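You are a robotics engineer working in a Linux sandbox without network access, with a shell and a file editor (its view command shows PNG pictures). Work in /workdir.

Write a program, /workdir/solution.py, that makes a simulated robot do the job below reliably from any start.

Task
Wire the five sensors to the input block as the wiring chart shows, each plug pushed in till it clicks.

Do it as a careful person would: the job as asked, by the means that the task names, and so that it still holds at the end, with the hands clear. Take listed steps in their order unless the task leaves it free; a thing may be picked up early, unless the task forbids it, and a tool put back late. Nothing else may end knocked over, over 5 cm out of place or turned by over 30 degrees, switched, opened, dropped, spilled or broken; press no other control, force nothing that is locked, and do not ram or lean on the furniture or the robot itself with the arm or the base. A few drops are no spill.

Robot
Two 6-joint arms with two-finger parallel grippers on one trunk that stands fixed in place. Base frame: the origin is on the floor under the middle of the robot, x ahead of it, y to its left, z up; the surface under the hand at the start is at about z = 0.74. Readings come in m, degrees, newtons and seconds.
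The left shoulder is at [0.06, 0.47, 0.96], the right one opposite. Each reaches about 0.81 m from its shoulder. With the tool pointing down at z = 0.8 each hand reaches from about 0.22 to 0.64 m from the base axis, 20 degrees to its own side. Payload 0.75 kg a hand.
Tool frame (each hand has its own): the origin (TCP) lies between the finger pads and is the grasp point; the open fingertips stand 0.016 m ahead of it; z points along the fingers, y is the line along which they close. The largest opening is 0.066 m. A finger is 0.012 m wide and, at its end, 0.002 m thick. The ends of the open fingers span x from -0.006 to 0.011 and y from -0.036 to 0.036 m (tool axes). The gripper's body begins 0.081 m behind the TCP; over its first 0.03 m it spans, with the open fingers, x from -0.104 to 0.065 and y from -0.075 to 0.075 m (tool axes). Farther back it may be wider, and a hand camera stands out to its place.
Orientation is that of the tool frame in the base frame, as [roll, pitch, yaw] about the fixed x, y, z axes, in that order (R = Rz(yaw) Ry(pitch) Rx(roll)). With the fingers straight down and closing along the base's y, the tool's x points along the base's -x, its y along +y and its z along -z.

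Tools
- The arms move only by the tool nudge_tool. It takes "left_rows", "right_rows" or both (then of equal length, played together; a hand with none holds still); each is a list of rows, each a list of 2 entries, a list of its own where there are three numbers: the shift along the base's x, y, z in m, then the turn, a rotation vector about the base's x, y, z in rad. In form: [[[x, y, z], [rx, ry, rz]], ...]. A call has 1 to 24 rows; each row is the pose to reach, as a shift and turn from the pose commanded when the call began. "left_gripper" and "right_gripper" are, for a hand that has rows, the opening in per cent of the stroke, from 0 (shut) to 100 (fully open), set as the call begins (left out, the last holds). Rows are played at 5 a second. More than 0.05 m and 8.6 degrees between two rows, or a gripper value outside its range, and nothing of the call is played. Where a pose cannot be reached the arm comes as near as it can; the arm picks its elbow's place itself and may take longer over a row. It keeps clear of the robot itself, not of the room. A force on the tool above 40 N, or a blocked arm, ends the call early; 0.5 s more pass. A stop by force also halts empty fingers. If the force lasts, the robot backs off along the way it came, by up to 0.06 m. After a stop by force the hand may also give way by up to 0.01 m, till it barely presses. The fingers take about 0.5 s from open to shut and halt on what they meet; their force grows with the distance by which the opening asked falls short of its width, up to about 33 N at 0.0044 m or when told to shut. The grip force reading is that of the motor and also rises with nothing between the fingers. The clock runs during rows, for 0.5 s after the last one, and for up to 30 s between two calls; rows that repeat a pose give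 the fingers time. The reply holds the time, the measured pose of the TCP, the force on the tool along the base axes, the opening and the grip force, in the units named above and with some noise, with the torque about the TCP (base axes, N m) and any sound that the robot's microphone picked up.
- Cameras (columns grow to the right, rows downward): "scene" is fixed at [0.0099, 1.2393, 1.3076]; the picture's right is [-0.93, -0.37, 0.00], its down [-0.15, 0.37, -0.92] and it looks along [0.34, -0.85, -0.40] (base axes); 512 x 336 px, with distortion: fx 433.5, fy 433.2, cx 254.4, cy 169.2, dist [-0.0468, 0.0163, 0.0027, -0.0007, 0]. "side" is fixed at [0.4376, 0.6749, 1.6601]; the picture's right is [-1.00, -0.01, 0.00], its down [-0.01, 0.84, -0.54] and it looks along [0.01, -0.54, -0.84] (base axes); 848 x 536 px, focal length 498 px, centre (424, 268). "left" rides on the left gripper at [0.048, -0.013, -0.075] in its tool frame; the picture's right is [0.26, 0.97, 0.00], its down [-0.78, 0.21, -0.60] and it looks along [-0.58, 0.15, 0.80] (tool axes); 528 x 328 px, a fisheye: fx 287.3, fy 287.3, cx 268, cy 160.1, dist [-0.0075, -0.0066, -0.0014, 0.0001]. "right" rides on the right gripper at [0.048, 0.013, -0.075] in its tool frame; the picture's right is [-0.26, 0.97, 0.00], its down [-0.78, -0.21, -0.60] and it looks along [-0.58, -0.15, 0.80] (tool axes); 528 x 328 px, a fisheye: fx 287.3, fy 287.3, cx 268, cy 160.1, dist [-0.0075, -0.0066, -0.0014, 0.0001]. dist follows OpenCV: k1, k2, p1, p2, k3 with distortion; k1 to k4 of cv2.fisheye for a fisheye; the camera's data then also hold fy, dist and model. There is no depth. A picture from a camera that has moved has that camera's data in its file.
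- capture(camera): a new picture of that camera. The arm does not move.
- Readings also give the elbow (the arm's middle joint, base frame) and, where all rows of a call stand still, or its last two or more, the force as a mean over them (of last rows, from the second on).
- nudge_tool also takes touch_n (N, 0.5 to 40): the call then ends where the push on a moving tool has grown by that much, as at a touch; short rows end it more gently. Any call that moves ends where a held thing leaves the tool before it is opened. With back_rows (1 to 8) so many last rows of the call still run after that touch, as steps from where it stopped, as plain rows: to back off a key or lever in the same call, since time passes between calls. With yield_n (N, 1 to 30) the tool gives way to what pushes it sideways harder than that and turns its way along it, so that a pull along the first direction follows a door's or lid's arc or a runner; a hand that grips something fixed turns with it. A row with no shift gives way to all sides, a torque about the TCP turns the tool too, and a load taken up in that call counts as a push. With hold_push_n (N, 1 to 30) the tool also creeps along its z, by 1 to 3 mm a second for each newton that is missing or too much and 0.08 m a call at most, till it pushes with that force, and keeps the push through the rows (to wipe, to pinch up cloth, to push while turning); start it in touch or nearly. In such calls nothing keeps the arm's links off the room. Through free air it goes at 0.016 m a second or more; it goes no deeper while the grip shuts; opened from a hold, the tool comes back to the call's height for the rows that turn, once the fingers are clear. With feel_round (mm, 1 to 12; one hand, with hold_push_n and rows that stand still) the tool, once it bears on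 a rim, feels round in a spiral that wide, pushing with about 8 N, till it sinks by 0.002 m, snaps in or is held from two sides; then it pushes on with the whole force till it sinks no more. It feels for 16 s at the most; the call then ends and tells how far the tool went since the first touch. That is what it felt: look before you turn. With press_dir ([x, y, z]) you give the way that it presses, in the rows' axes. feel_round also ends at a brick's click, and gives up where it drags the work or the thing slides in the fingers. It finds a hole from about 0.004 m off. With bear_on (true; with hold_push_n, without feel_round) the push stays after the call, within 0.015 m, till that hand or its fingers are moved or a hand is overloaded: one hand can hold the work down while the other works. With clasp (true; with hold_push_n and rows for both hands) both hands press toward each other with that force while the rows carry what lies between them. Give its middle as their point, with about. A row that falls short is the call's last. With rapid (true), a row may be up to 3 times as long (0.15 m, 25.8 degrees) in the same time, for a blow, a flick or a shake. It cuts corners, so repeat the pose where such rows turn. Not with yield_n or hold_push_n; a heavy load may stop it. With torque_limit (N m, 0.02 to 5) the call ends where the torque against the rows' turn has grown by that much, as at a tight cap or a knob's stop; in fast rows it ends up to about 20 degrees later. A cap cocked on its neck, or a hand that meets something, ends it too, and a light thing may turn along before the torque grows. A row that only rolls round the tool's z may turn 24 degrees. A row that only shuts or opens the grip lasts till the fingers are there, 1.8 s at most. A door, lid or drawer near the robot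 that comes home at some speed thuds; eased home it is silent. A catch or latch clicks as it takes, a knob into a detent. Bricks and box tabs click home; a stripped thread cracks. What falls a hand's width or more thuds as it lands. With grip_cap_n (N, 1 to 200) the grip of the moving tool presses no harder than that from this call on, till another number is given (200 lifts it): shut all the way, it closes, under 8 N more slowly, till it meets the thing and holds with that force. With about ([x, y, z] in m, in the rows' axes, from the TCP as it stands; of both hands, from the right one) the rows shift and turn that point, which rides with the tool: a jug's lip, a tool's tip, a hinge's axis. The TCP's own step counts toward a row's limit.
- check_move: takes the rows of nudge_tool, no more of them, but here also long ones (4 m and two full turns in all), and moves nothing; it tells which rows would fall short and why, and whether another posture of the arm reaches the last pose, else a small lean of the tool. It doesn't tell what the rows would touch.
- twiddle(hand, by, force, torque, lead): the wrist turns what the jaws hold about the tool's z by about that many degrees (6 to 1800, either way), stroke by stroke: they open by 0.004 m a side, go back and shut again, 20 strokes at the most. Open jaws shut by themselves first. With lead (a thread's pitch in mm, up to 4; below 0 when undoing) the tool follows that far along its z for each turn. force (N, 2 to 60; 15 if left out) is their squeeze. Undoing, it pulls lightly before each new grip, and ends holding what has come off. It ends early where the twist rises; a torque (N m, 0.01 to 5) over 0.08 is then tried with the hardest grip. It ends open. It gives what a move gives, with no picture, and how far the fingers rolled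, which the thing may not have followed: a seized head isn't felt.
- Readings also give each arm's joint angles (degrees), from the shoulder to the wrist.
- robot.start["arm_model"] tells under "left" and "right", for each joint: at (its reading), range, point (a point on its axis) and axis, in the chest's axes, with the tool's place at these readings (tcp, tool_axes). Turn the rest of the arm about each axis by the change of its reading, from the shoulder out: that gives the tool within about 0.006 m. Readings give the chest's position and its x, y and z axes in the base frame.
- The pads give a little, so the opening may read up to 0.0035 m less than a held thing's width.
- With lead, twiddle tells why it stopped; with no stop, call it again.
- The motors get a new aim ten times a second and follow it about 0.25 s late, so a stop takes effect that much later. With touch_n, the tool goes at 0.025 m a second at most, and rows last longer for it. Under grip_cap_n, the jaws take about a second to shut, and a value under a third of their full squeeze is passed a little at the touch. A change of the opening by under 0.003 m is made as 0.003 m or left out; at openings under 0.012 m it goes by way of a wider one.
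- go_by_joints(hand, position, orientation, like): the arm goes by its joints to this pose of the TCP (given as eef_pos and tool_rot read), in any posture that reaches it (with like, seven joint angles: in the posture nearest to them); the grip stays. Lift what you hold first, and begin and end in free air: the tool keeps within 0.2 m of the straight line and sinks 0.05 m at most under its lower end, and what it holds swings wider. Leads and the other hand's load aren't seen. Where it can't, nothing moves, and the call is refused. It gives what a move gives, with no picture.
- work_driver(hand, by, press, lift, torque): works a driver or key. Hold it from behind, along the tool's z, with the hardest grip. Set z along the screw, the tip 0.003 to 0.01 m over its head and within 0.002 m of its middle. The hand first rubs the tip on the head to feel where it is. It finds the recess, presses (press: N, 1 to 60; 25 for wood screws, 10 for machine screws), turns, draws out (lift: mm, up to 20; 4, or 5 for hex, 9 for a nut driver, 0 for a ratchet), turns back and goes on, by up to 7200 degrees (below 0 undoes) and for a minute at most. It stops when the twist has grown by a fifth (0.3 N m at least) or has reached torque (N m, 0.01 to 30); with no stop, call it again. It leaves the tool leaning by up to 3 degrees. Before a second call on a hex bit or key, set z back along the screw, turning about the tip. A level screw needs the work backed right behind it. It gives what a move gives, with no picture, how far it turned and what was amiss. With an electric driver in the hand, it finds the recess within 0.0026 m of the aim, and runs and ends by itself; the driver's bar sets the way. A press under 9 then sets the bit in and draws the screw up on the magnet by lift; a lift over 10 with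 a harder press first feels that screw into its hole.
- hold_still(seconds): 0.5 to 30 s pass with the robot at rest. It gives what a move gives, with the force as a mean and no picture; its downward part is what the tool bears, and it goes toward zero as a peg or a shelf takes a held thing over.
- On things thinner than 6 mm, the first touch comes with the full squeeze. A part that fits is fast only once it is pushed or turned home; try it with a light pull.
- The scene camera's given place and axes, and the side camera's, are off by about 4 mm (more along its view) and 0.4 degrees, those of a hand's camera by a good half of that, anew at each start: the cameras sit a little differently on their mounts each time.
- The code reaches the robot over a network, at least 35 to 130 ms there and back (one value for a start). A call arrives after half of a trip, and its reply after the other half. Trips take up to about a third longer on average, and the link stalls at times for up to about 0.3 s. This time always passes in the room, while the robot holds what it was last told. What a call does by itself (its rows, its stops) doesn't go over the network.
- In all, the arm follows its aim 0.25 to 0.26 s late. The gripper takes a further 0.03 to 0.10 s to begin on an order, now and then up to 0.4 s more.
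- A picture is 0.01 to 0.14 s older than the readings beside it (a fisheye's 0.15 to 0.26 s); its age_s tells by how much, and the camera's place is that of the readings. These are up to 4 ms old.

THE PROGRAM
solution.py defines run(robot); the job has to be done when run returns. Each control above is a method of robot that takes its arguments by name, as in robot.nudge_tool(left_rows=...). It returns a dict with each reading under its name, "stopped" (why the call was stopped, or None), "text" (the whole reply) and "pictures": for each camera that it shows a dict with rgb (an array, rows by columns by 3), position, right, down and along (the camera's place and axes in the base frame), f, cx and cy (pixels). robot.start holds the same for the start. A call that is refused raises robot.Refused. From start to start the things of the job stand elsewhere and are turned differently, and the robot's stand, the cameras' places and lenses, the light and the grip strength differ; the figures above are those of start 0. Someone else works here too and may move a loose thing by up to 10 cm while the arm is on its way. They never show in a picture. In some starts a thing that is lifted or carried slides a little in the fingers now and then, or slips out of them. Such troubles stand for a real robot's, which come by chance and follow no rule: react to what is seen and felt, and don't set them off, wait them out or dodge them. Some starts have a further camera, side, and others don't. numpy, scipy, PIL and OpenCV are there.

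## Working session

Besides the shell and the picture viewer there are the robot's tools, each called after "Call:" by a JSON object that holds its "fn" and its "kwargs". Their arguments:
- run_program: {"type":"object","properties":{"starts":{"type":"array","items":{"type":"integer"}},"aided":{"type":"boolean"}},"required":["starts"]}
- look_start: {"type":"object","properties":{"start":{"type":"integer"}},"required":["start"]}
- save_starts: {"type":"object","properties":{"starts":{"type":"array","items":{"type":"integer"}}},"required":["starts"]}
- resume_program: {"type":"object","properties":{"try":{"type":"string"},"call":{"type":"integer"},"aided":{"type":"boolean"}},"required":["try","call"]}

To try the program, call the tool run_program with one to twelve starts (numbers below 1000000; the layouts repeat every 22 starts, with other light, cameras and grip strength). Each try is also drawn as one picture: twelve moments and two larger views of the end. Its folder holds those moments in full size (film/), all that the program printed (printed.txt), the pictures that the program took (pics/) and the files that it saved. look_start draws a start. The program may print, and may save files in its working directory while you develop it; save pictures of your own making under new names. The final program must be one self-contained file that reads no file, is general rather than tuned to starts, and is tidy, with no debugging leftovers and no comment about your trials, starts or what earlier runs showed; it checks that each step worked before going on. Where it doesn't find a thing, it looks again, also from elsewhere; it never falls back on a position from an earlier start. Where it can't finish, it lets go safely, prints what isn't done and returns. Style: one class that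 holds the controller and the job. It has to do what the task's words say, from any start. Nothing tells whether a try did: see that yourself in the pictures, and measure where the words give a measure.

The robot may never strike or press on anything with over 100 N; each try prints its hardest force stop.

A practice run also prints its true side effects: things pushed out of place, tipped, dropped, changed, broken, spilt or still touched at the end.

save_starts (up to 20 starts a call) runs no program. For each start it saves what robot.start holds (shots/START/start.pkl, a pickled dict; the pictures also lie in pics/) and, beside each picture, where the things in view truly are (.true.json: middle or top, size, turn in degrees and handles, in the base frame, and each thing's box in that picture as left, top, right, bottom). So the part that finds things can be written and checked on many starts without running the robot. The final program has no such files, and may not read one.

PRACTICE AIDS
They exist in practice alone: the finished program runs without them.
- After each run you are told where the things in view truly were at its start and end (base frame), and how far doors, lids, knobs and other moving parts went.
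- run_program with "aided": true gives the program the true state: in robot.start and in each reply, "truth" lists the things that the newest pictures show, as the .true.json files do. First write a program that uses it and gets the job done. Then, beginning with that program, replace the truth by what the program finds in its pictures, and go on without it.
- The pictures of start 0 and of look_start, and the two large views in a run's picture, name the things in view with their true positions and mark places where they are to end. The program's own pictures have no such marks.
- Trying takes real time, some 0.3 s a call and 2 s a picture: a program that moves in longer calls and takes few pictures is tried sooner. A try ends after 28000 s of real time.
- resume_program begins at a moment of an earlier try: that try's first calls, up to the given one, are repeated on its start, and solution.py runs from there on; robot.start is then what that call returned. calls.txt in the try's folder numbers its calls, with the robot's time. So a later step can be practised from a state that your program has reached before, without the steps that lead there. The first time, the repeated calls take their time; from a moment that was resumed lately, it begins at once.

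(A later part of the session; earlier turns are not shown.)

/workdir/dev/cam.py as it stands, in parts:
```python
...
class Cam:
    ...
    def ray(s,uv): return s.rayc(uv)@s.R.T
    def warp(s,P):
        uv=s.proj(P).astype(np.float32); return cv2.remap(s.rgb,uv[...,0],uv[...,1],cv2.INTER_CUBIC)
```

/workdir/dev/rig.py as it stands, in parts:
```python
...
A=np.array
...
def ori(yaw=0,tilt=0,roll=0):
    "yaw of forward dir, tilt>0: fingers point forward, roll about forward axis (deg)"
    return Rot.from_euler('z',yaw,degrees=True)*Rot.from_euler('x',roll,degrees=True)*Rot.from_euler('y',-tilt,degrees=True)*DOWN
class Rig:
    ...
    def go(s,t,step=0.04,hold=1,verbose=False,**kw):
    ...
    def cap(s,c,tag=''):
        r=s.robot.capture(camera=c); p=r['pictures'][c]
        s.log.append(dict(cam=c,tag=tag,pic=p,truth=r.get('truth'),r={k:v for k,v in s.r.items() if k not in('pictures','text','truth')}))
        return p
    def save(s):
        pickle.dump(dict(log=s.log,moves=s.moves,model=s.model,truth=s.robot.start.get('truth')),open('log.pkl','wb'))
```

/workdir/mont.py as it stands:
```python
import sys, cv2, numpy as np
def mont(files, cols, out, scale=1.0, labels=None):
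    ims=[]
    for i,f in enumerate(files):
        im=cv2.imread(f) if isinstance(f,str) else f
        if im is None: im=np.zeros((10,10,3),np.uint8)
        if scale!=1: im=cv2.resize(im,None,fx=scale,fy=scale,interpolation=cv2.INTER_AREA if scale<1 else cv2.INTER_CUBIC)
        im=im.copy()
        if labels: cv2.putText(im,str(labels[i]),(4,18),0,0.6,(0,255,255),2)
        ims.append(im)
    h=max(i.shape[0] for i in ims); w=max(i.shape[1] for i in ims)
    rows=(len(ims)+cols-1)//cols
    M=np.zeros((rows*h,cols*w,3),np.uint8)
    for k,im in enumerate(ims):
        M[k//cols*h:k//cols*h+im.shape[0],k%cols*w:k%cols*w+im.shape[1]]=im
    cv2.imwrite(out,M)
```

View /workdir/v/a.png

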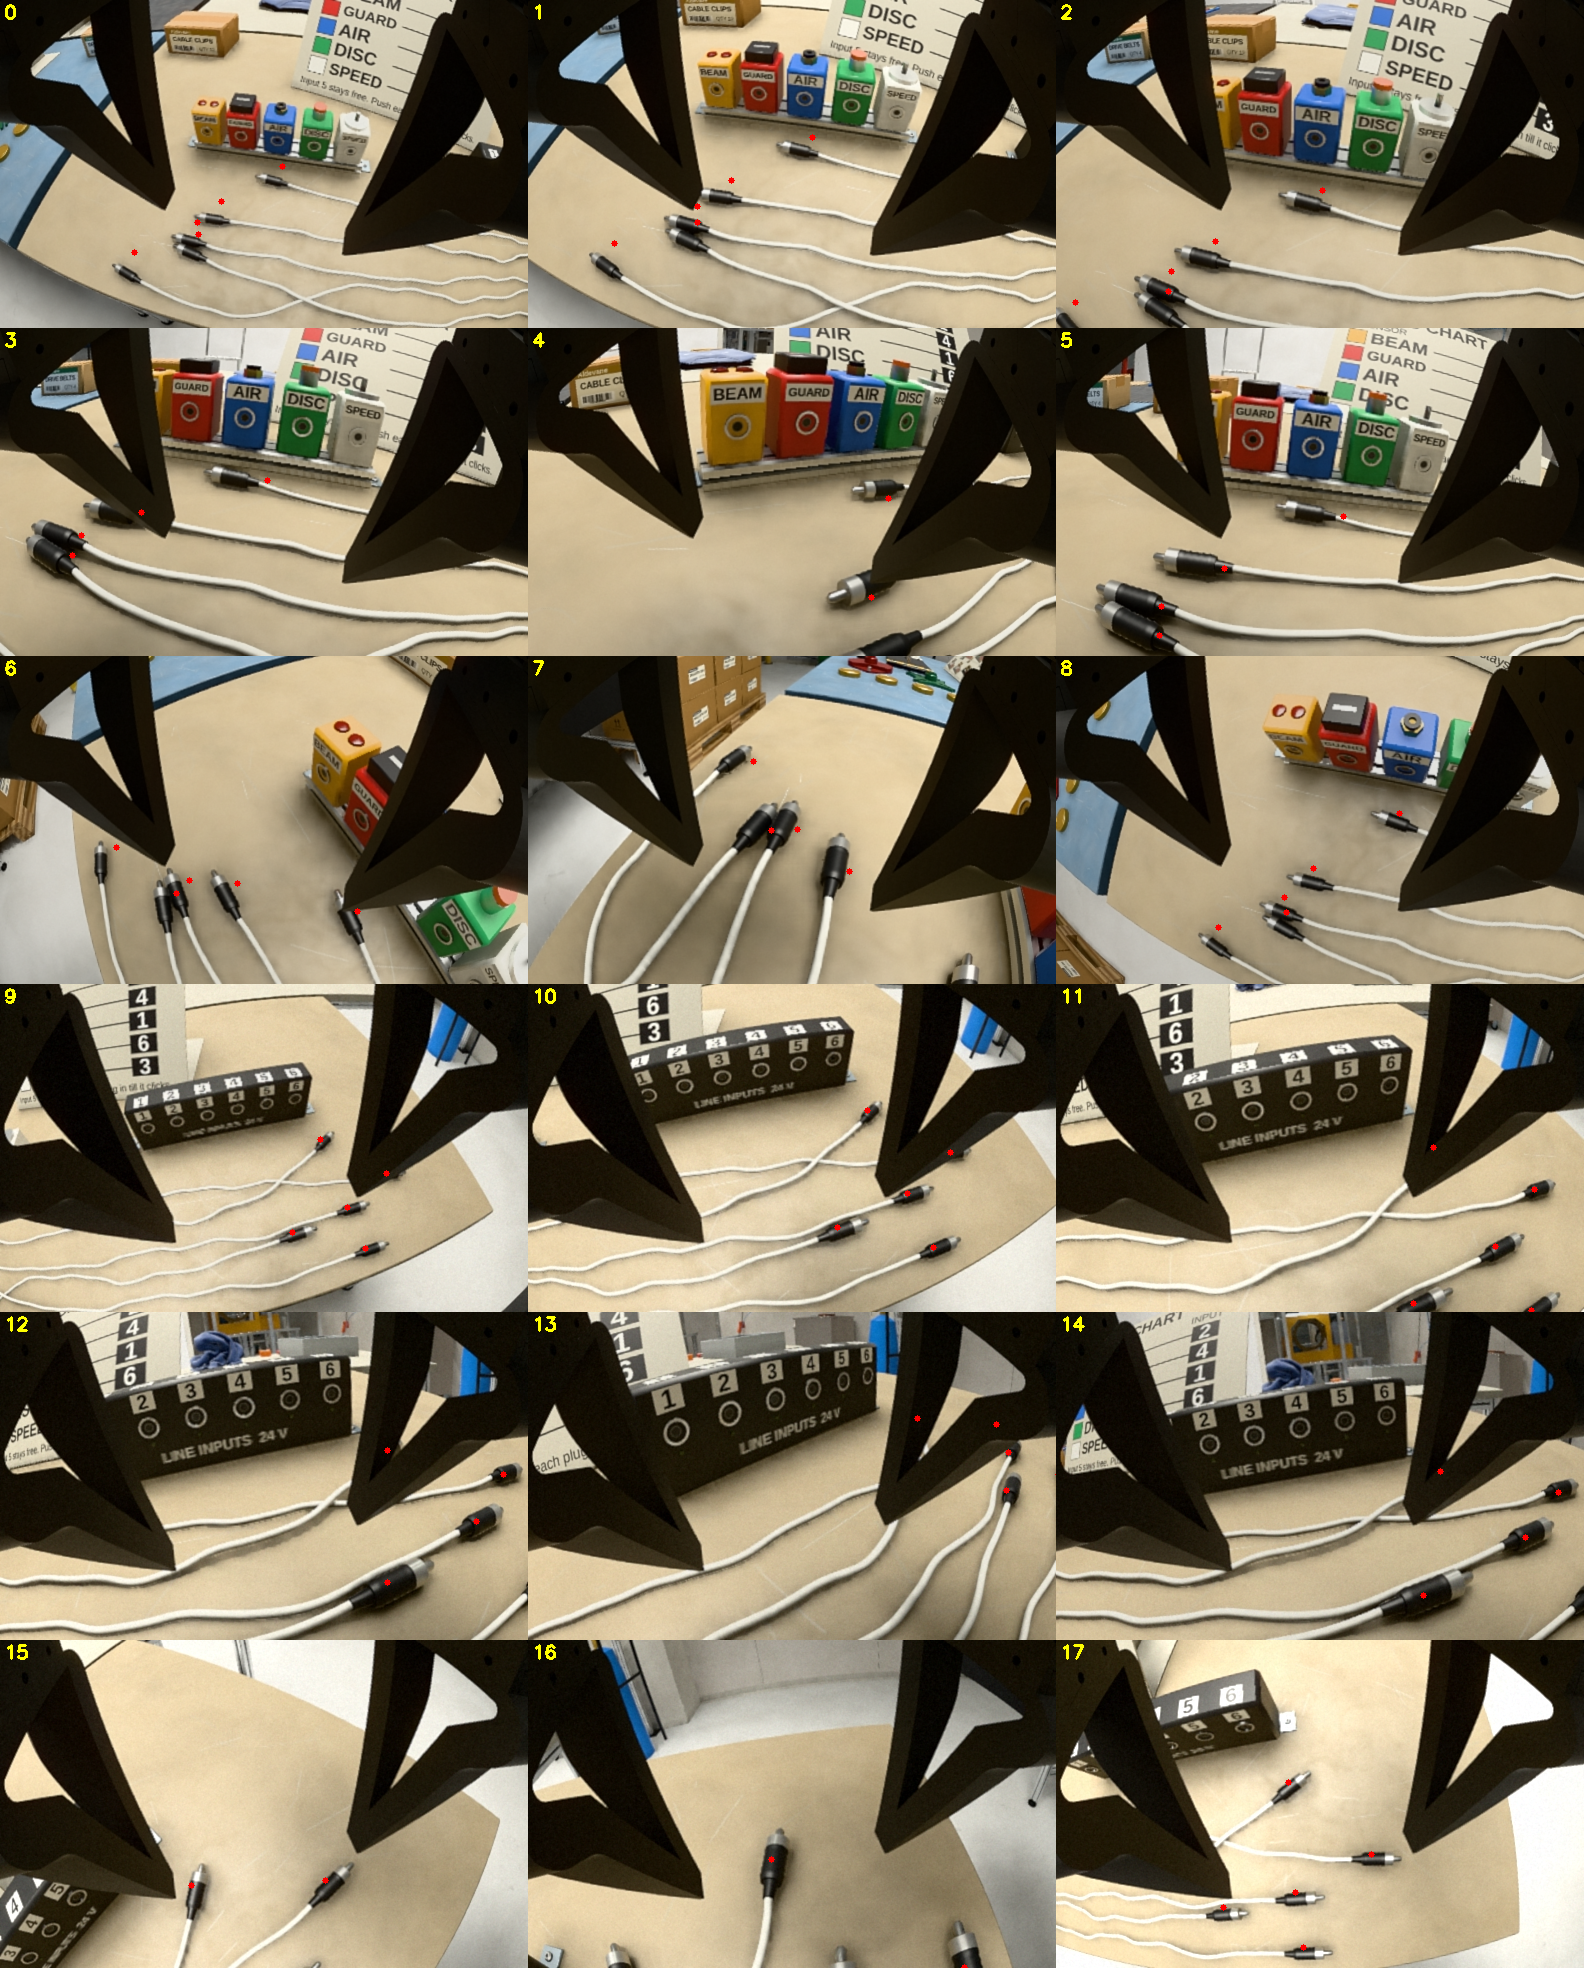

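```bash
cd /workdir; python3 - <<'E'
import sys; sys.path.insert(0,'dev')
import pickle, cv2, numpy as np
from mont import mont
from cam import Cam
np.set_printoptions(precision=4,suppress=True)
D=pickle.load(open('runs/004_start0/log.pkl','rb'))
E=D['log'][::2][::3]+D['log'][1::2][::3]
def tri(obs):
    Am=np.zeros((3,3));b=np.zeros(3)
    for k,x,y in obs:
        c=Cam(E[k]['pic']); d=c.ray([527-(x-k%3*528),327-(y-k//3*328)]); M=np.eye(3)-np.outer(d,d); Am+=M;b+=M@c.t
    return np.linalg.solve(Am,b)
r2=tri([(10,684,1086),(12,149,1428),(13,730,1413)]);r3=tri([(10,722,1077),(12,196,1416),(13,774,1399)]);r6=tri([(10,834,1058),(12,332,1394),(13,866,1376)])
print(r2,r3,r6,np.linalg.norm(r6-r2)/4)
s1=tri([(1,718,88),(4,737,426)]);s2=tri([(1,760,91),(3,189,411),(4,810,419)]);s4=tri([(1,851,106),(3,302,426),(4,909,421)]);s5=tri([(1,898,115),(3,358,437)])
print(s1,s2,s4,s5,np.linalg.norm(s4-s2)/2)
ims=[]
def rect(k,o,e):
    e=e/np.linalg.norm(e); c=Cam(E[k]['pic'])
    u,v=np.meshgrid(np.arange(-.14,.14,.0004),np.arange(.06,-.06,-.0004))
    return c.warp(o+u[...,None]*e+v[...,None]*np.array([0,0,1.]))[...,::-1]
for k in (10,11,12,14): ims.append(rect(k,r3+(r6-r2)/8,(r6-r2)*[1,1,0]))
for k in (1,2,3,5): ims.append(rect(k,(s2+s4)/2,(s4-s2)*[1,1,0]))
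mont(ims,2,'v/a.png')
E
```

```text
[ 0.5606 -0.0445  0.7879] [ 0.562  -0.0866  0.7885] [ 0.5633 -0.2146  0.7889] 0.042526357098557024
[0.5394 0.461  0.7908] [0.5397 0.4155 0.7936] [0.5477 0.3204 0.7937] [0.5364 0.2725 0.7946] 0.04773509466880635
```

View /workdir/v/a.png

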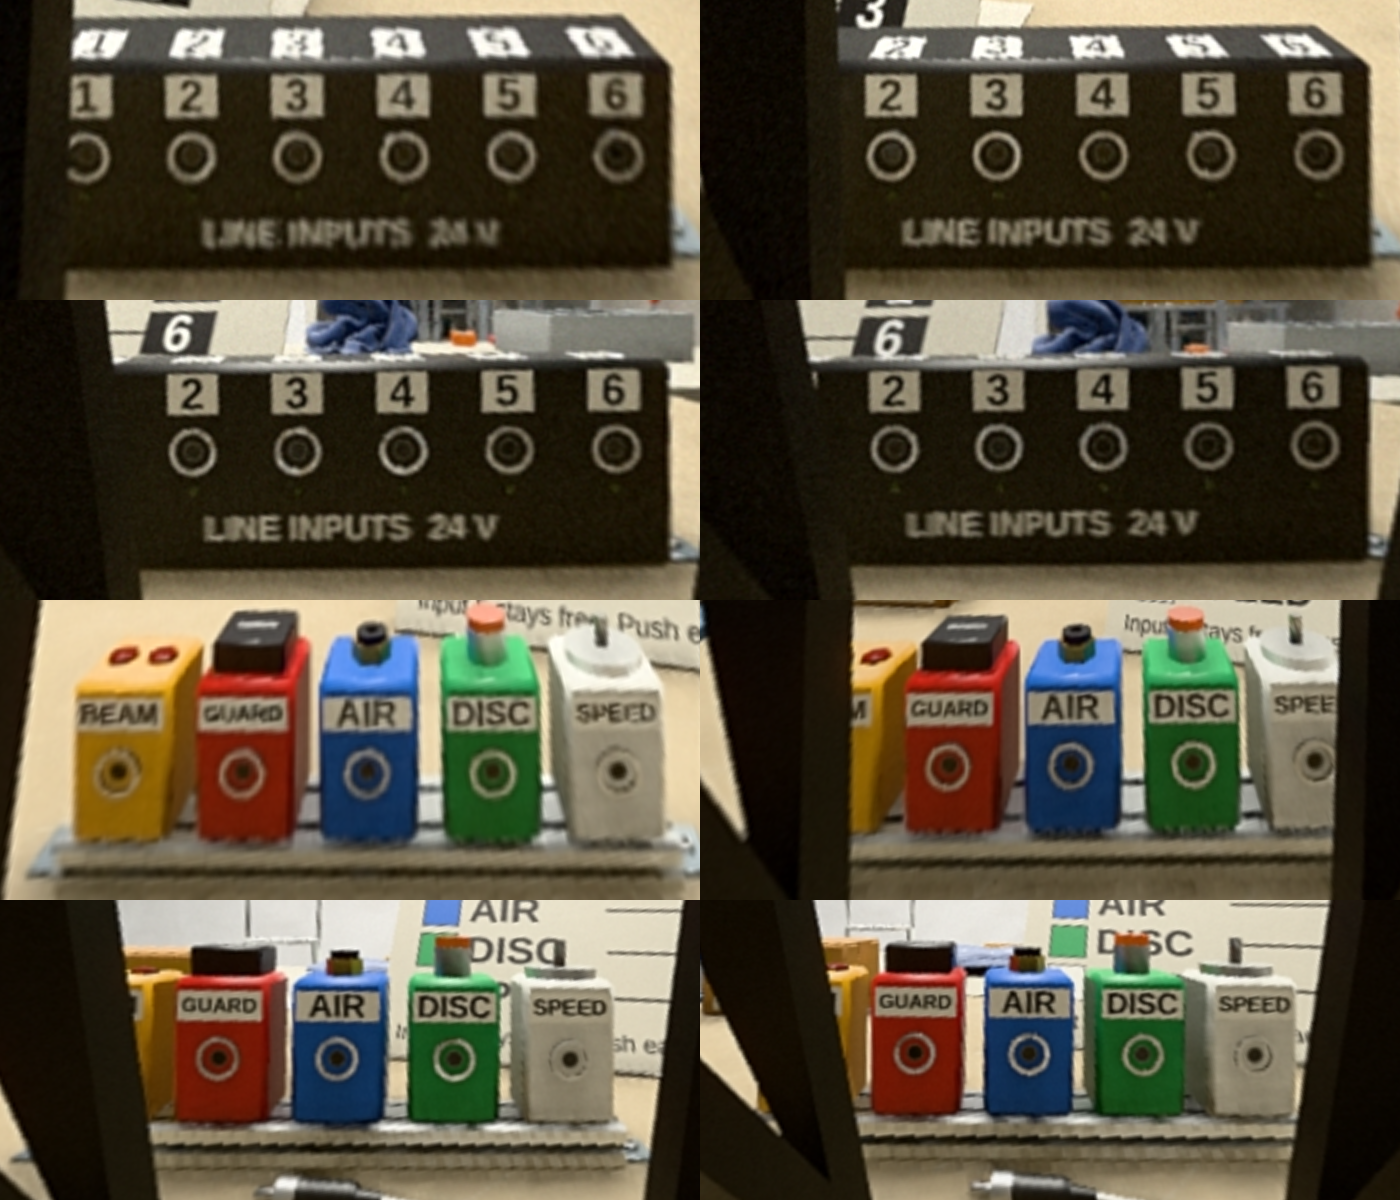

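```bash
cd /workdir; cat > solution.py <<'E'
import sys; sys.path.insert(0,'/workdir/dev')
from rig import *
def brief(r,h='right'):
    extra=[l for l in r['text'].split('\n') if not l.startswith(('left','right','chest'))]
    print(r[h+'_eef_pos'],r[h+'_tool_rot'],r[h+'_ft_force'],r[h+'_finger_gap'],r[h+'_grip_force'],r['stopped'],extra,[k for k in r if not k.startswith(('left','right','chest'))])
def run(robot):
    g=Rig(robot); T=20
    c=A([0.399,-0.237,0.747]); R=ori(-91,T); z=R.apply([0,0,1])
    g.go({'right':(c+[0,0,0.06],R),'left':([0.40,0.10,0.85],ori(-50,20))},right_gripper=50,hold=2); brief(g.r); g.cap('right')
    g.go({'right':(c-z*0.02,R)},hold=2); brief(g.r); g.cap('right')
    g.go({'right':(c-z*0.006,R)},hold=2); brief(g.r); g.cap('right')
    g.go({'right':(c-z*0.006,R)},hold=4,right_gripper=0); brief(g.r); g.cap('right')
    g.go({'right':(c+[0,0,0.06],R)},hold=2); brief(g.r); g.cap('right')
    s=A([0.5624,-0.129,0.7885]); R=ori(1,T); z=R.apply([0,0,1]); f=A([1,0.016,0])
    g.go({'right':(s-z*0.006-f*0.06,R)},hold=2); brief(g.r); g.cap('right')
    g.go({'right':(s-z*0.006-f*0.04,R),'left':([0.49,0.0,0.79],ori(-80,25))},hold=2); brief(g.r); g.cap('right'); g.cap('left')
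    g.go({'right':(s-z*0.006-f*0.03,R)},hold=2); brief(g.r); g.cap('right'); g.cap('left')
    g.go({'right':(s-z*0.006-f*0.02,R)},hold=2); brief(g.r); g.cap('right'); g.cap('left')
    g.save()
E
```

```text
(no output)
```

Call:
{"fn": "run_program", "kwargs": {"starts": [0], "aided": true}}

```text
start 0: the program ran to its end; ended at 18 s after 21 calls; force stops 0; side effects: sw lead3 b is still touched; picture: runs/005_start0/film.png
truly, at the start (base frame, m): sensor lead middle [0.353, 0.096, 0.744]; sensor plug middle [0.396, 0.426, 0.746], turned 170.0 degrees; sensor plug middle [0.34, -0.238, 0.746], turned -2.0 degrees; sensor lead middle [0.368, 0.173, 0.743]; sensor plug middle [0.346, 0.498, 0.747], turned -11.0 degrees; sensor plug middle [0.387, -0.158, 0.747], turned -176.0 degrees; sensor lead middle [0.484, 0.014, 0.743]; sensor plug middle [0.526, 0.346, 0.747], turned 175.0 degrees; sensor plug middle [0.429, -0.316, 0.747], turned 172.0 degrees; sensor lead middle [0.405, 0.098, 0.743]; sensor plug middle [0.411, 0.432, 0.747], turned 178.0 degrees; sensor plug middle [0.399, -0.237, 0.747], turned -3.0 degrees; sensor lead middle [0.453, 0.078, 0.744]; sensor plug middle [0.449, 0.412, 0.746], turned 2.0 degrees; sensor plug middle [0.51, -0.242, 0.747], turned -145.0 degrees
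truly, at the end (base frame, m): sensor lead middle [0.353, 0.096, 0.744]; sensor plug middle [0.396, 0.426, 0.746], turned 170.0 degrees; sensor plug middle [0.34, -0.238, 0.746], turned -2.0 degrees; sensor lead middle [0.368, 0.173, 0.743]; sensor plug middle [0.346, 0.498, 0.747], turned -11.0 degrees; sensor plug middle [0.387, -0.158, 0.747], turned -177.0 degrees; sensor lead middle [0.484, 0.014, 0.743]; sensor plug middle [0.526, 0.346, 0.747], turned 175.0 degrees; sensor plug middle [0.429, -0.316, 0.747], turned 172.0 degrees; sensor lead middle [0.415, 0.111, 0.749]; sensor plug middle [0.411, 0.439, 0.746], turned -1.0 degrees; sensor plug middle [0.538, -0.131, 0.783], turned 92.0 degrees; sensor lead middle [0.453, 0.078, 0.744]; sensor plug middle [0.449, 0.412, 0.746], turned 2.0 degrees; sensor plug middle [0.51, -0.242, 0.747], turned -145.0 degrees; wiring chart middle [0.811, 0.119, 0.873], turned -105.0 degrees
[0.3996, -0.2359, 0.8137] [179.4, 21.0, 89.2] [0.4, 1.3, 2.4] 0.033 0.0 None ['time: 3.4'] ['stopped', 'text', 'time', 'truth', 'pictures']
[0.3964, -0.2325, 0.7722] [179.8, 21.5, 89.2] [-3.5, -3.3, 2.9] 0.033 0.1 None ['time: 4.9'] ['stopped', 'text', 'time', 'truth', 'pictures']
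[0.3985, -0.2351, 0.7602] [179.3, 21.0, 89.3] [1.5, 1.6, 2.1] 0.033 0.0 None ['time: 6.2'] ['stopped', 'text', 'time', 'truth', 'pictures']
[0.3985, -0.2353, 0.76] [179.3, 21.1, 89.4] [-0.4, 1.3, 6.2] 0.0125 33.1 None ['time: 8.1'] ['stopped', 'text', 'time', 'truth', 'pictures']
[0.3962, -0.2401, 0.8036] [-179.8, 22.0, 89.7] [5.3, 3.8, -5.3] 0.0125 32.9 None ['time: 9.6'] ['stopped', 'text', 'time', 'truth', 'pictures']
[0.4941, -0.1325, 0.7933] [179.9, 20.0, -178.8] [-3.3, -2.9, 1.4] 0.0125 32.5 None ['time: 13.0'] ['stopped', 'text', 'time', 'truth', 'pictures']
[0.5155, -0.1312, 0.7951] [179.7, 20.0, -178.8] [-7.7, -6.2, 0.9] 0.0125 32.7 None ['time: 14.9'] ['stopped', 'text', 'time', 'truth', 'pictures']
[0.5263, -0.133, 0.7943] [179.8, 19.9, -178.9] [-7.3, -7.5, 1.8] 0.0125 33.1 None ['time: 16.3'] ['stopped', 'text', 'time', 'truth', 'pictures']
[0.5366, -0.1325, 0.7944] [179.7, 19.9, -178.8] [-9.0, -6.7, 1.2] 0.0125 32.8 None ['time: 17.7'] ['stopped', 'text', 'time', 'truth', 'pictures']
```

```bash
cd /workdir; cat > show.py <<'E'
import sys,glob,cv2
from mont import mont
run=sys.argv[1] if sys.argv[1]!='-' else sorted(glob.glob('runs/*'))[-1]
fs=[f for f in sorted(glob.glob(run+'/pics/*.png')) if not f.split('/')[-1].startswith('000')]
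sl=eval('slice('+sys.argv[2]+')'); fs=fs[sl]
cols=int(sys.argv[3]) if len(sys.argv)>3 else 3
sc=float(sys.argv[4]) if len(sys.argv)>4 else 1
mont([cv2.imread(f)[::-1,::-1] if ('left' in f or 'right' in f) else cv2.imread(f) for f in fs],cols,'v/a.png',sc,[f.split('/')[-1] for f in fs])
E
python3 show.py - 0,12 3 1.1; cat $(ls -d runs/* | tail -1)/printed.txt | cut -c1-150
```

```text
[0.3996, -0.2359, 0.8137] [179.4, 21.0, 89.2] [0.4, 1.3, 2.4] 0.033 0.0 None ['time: 3.4'] ['stopped', 'text', 'time', 'truth', 'pictures']
[0.3964, -0.2325, 0.7722] [179.8, 21.5, 89.2] [-3.5, -3.3, 2.9] 0.033 0.1 None ['time: 4.9'] ['stopped', 'text', 'time', 'truth', 'pictures']
[0.3985, -0.2351, 0.7602] [179.3, 21.0, 89.3] [1.5, 1.6, 2.1] 0.033 0.0 None ['time: 6.2'] ['stopped', 'text', 'time', 'truth', 'pictures']
[0.3985, -0.2353, 0.76] [179.3, 21.1, 89.4] [-0.4, 1.3, 6.2] 0.0125 33.1 None ['time: 8.1'] ['stopped', 'text', 'time', 'truth', 'pictures']
[0.3962, -0.2401, 0.8036] [-179.8, 22.0, 89.7] [5.3, 3.8, -5.3] 0.0125 32.9 None ['time: 9.6'] ['stopped', 'text', 'time', 'truth', 'pictures']
[0.4941, -0.1325, 0.7933] [179.9, 20.0, -178.8] [-3.3, -2.9, 1.4] 0.0125 32.5 None ['time: 13.0'] ['stopped', 'text', 'time', 'truth', 'pictures']
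[0.5155, -0.1312, 0.7951] [179.7, 20.0, -178.8] [-7.7, -6.2, 0.9] 0.0125 32.7 None ['time: 14.9'] ['stopped', 'text', 'time', 'truth', 'pictures']
[0.5263, -0.133, 0.7943] [179.8, 19.9, -178.9] [-7.3, -7.5, 1.8] 0.0125 33.1 None ['time: 16.3'] ['stopped', 'text', 'time', 'truth', 'pictures']
[0.5366, -0.1325, 0.7944] [179.7, 19.9, -178.8] [-9.0, -6.7, 1.2] 0.0125 32.8 None ['time: 17.7'] ['stopped', 'text', 'time', 'truth', 'pictures']
```

View /workdir/v/a.png

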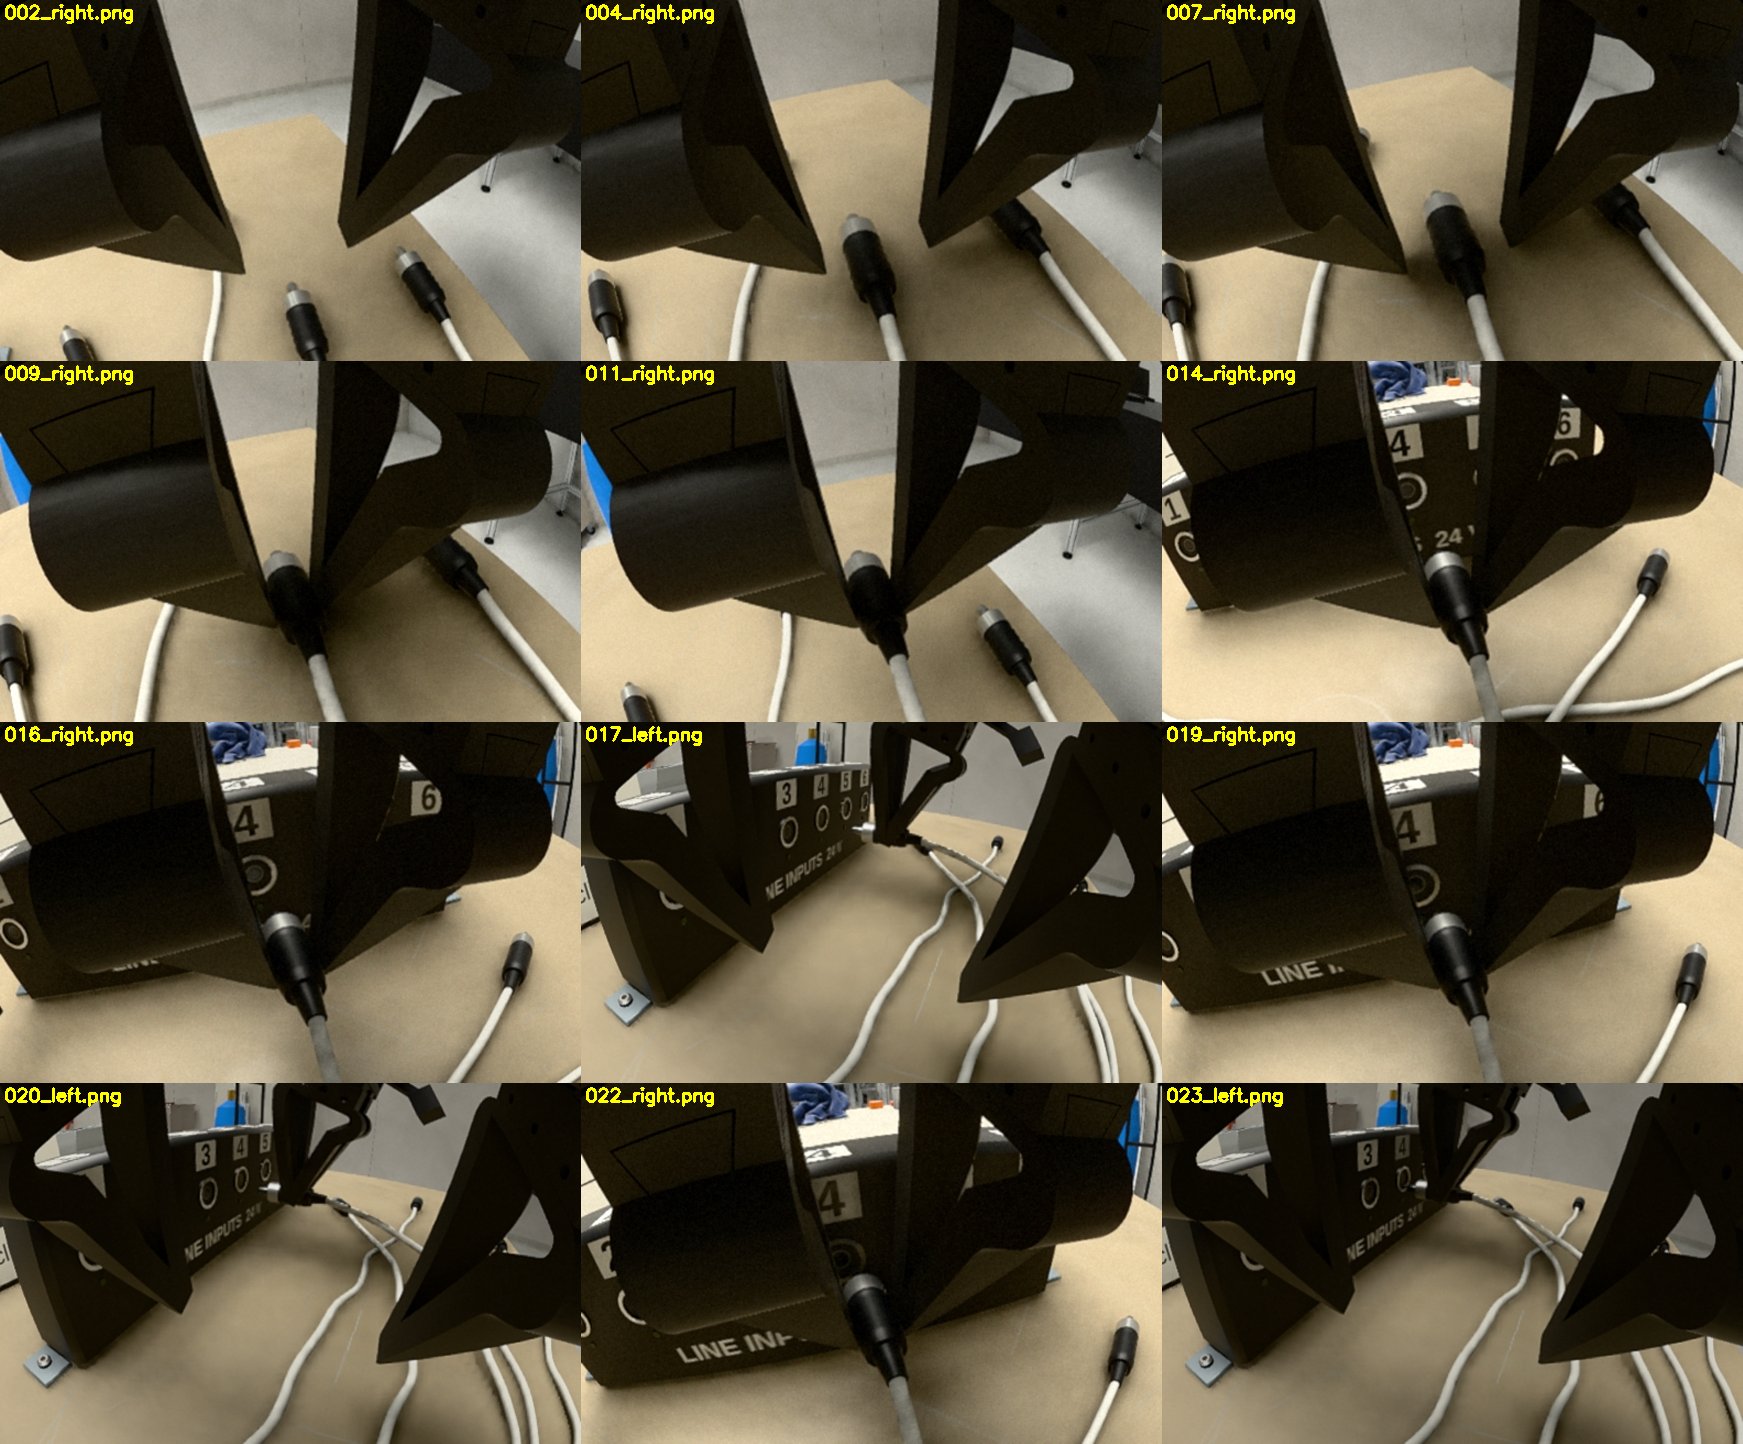

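```bash
cd /workdir; cat runs/005_start0/calls.txt | tr '\n' ';'; cat >> dev/rig.py <<'E'
def brief(r,h='right'):
    extra=[l for l in r['text'].split('\n') if not l.startswith(('left','right','chest'))]
    print(r[h+'_eef_pos'],r[h+'_tool_rot'],r[h+'_ft_force'],r[h+'_finger_gap'],r['stopped'],extra,{k:r[k] for k in r if not k.startswith(('left','right','chest','stopped','text','time','truth','pictures'))})
def rel(g,h,d,w=(0,0,0),n=1,hold=1,**kw):
    rows=[[list(A(d)*k/n),list(A(w)*k/n)] for k in range(1,n+1)]
    g.r=g.robot.nudge_tool(**{h+'_rows':rows+[rows[-1]]*hold},**kw); brief(g.r,h); return g.r
def near(e,p):
    t=[t for t in e['truth'] if t['name']=='sensor plug']
    t=min(t,key=lambda t:np.linalg.norm(A(t['centre'])-p)); print('   plug',t['centre'],t['yaw'],t['tilt'],t['foot_top_z'])
E
cat > solution.py <<'E'
import sys; sys.path.insert(0,'/workdir/dev')
from rig import *
def run(robot):
    g=Rig(robot); s=A([0.54,-0.129,0.7885])
    def look(): g.cap('right'); g.cap('left'); near(g.log[-1],s)
    rel(g,'right',[0,0.004,0.008]); look()
    rel(g,'right',[0,0,0],hold_push_n=15,feel_round=5,press_dir=[1,0.016,0],hold=3); look()
    rel(g,'right',[0,0,0],hold_push_n=30,press_dir=[1,0.016,0],hold=10); look()
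    rel(g,'right',[0,0,0],hold=3,right_gripper=50); look()
    rel(g,'right',[-0.02,0,0.04],hold=2,n=2,right_gripper=50); look()
    g.save()
E
```

```text
1 3.4 s nudge_tool;2 3.5 s capture;3 4.9 s nudge_tool;4 5.0 s capture;5 6.2 s nudge_tool;6 6.3 s capture;7 8.1 s nudge_tool;8 8.2 s capture;9 9.6 s nudge_tool;10 9.6 s capture;11 13.0 s nudge_tool;12 13.1 s capture;13 14.9 s nudge_tool;14 15.0 s capture;15 15.1 s capture;16 16.3 s nudge_tool;17 16.4 s capture;18 16.5 s capture;19 17.7 s nudge_tool;20 17.8 s capture;21 17.9 s capture;
```

Call:
{"fn": "resume_program", "kwargs": {"try": "runs/005_start0", "call": 16, "aided": true}}

```text
start 0: the program ran to its end; ended at 29 s after 15 calls; force stops 1, the hardest at 40 N; side effects: none; picture: runs/006_start0/film.png
truly, at the start (base frame, m): sensor lead middle [0.353, 0.096, 0.744]; sensor plug middle [0.396, 0.426, 0.746], turned 170.0 degrees; sensor plug middle [0.34, -0.238, 0.746], turned -2.0 degrees; sensor lead middle [0.368, 0.173, 0.743]; sensor plug middle [0.346, 0.498, 0.747], turned -11.0 degrees; sensor plug middle [0.387, -0.158, 0.747], turned -176.0 degrees; sensor lead middle [0.484, 0.014, 0.743]; sensor plug middle [0.526, 0.346, 0.747], turned 175.0 degrees; sensor plug middle [0.429, -0.316, 0.747], turned 172.0 degrees; sensor lead middle [0.405, 0.098, 0.743]; sensor plug middle [0.411, 0.432, 0.747], turned 178.0 degrees; sensor plug middle [0.399, -0.237, 0.747], turned -3.0 degrees; sensor lead middle [0.453, 0.078, 0.744]; sensor plug middle [0.449, 0.412, 0.746], turned 2.0 degrees; sensor plug middle [0.51, -0.242, 0.747], turned -145.0 degrees
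truly, at the end (base frame, m): sensor lead middle [0.353, 0.096, 0.744]; sensor plug middle [0.396, 0.426, 0.746], turned 170.0 degrees; sensor plug middle [0.34, -0.238, 0.746], turned -2.0 degrees; sensor lead middle [0.368, 0.173, 0.743]; sensor plug middle [0.346, 0.498, 0.747], turned -11.0 degrees; sensor plug middle [0.387, -0.158, 0.747], turned -177.0 degrees; sensor lead middle [0.484, 0.014, 0.743]; sensor plug middle [0.526, 0.346, 0.747], turned 175.0 degrees; sensor plug middle [0.429, -0.316, 0.747], turned 172.0 degrees; sensor lead middle [0.418, 0.112, 0.749]; sensor plug middle [0.411, 0.439, 0.746], turned -1.0 degrees; sensor plug middle [0.55, -0.125, 0.789], turned -156.0 degrees; sensor lead middle [0.453, 0.078, 0.744]; sensor plug middle [0.449, 0.412, 0.746], turned 2.0 degrees; sensor plug middle [0.51, -0.242, 0.747], turned -145.0 degrees; wiring chart middle [0.811, 0.119, 0.873], turned -105.0 degrees
[0.527, -0.1311, 0.7992] [180.0, 19.6, -179.0] [-6.4, -4.8, 0.4] 0.0125 None ['time: 17.3'] {}
   plug [0.529, -0.13, 0.787] 74.0 90 [0.78, 0.794]
[0.548, -0.127, 0.8005] [-179.8, 18.3, -178.6] [0.9, 1.2, 3.7] 0.0126 stopped in row 4 (right hand): it sank and bears again, or is held from two sides; the commanded pose is now the measured one ['time: 22.6', 'the right tool went since the first touch: [0.0065, 0.0001, -0.0013]', 'heard: snap', 'stopped in row 4 (right hand): it sank and bears again, or is held from two sides; the commanded pose is now the measured one'] {'the right tool went since the first touch': [0.0065, 0.0001, -0.0013], 'heard': 'snap'}
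   plug [0.55, -0.126, 0.789] -162.0 92 [0.781, 0.797]
[0.5507, -0.1265, 0.7999] [-179.0, 16.5, -179.2] [9.1, 7.2, 3.2] 0.0126 stopped in row 4 (right hand): the force on the tool passed its limit at 40 N (the readings are from after the stop); the commanded pose is now the measured one ['time: 24.2', 'stops so far: 1, the hardest at 40 N', 'stopped in row 4 (right hand): the force on the tool passed its limit at 40 N (the readings are from after the stop); the commanded pose is now the measured one'] {'stops so far': '1, the hardest at 40 N'}
   plug [0.55, -0.125, 0.789] -156.0 92 [0.781, 0.797]
[0.5506, -0.1266, 0.7998] [-179.0, 16.5, -179.2] [4.7, 4.1, 0.0] 0.0326 None ['time: 26.8', 'stops so far: 1, the hardest at 40 N'] {'stops so far': '1, the hardest at 40 N'}
   plug [0.55, -0.125, 0.789] -156.0 92 [0.781, 0.797]
[0.5302, -0.1292, 0.8286] [-178.3, 15.7, -179.3] [12.3, 8.7, -5.7] 0.0326 None ['time: 28.4', 'stops so far: 1, the hardest at 40 N'] {'stops so far': '1, the hardest at 40 N'}
   plug [0.55, -0.125, 0.789] -156.0 92 [0.781, 0.797]
```

```bash
cd /workdir; python3 show.py - 0,12 4 0.9
```

```text
(no output)
```

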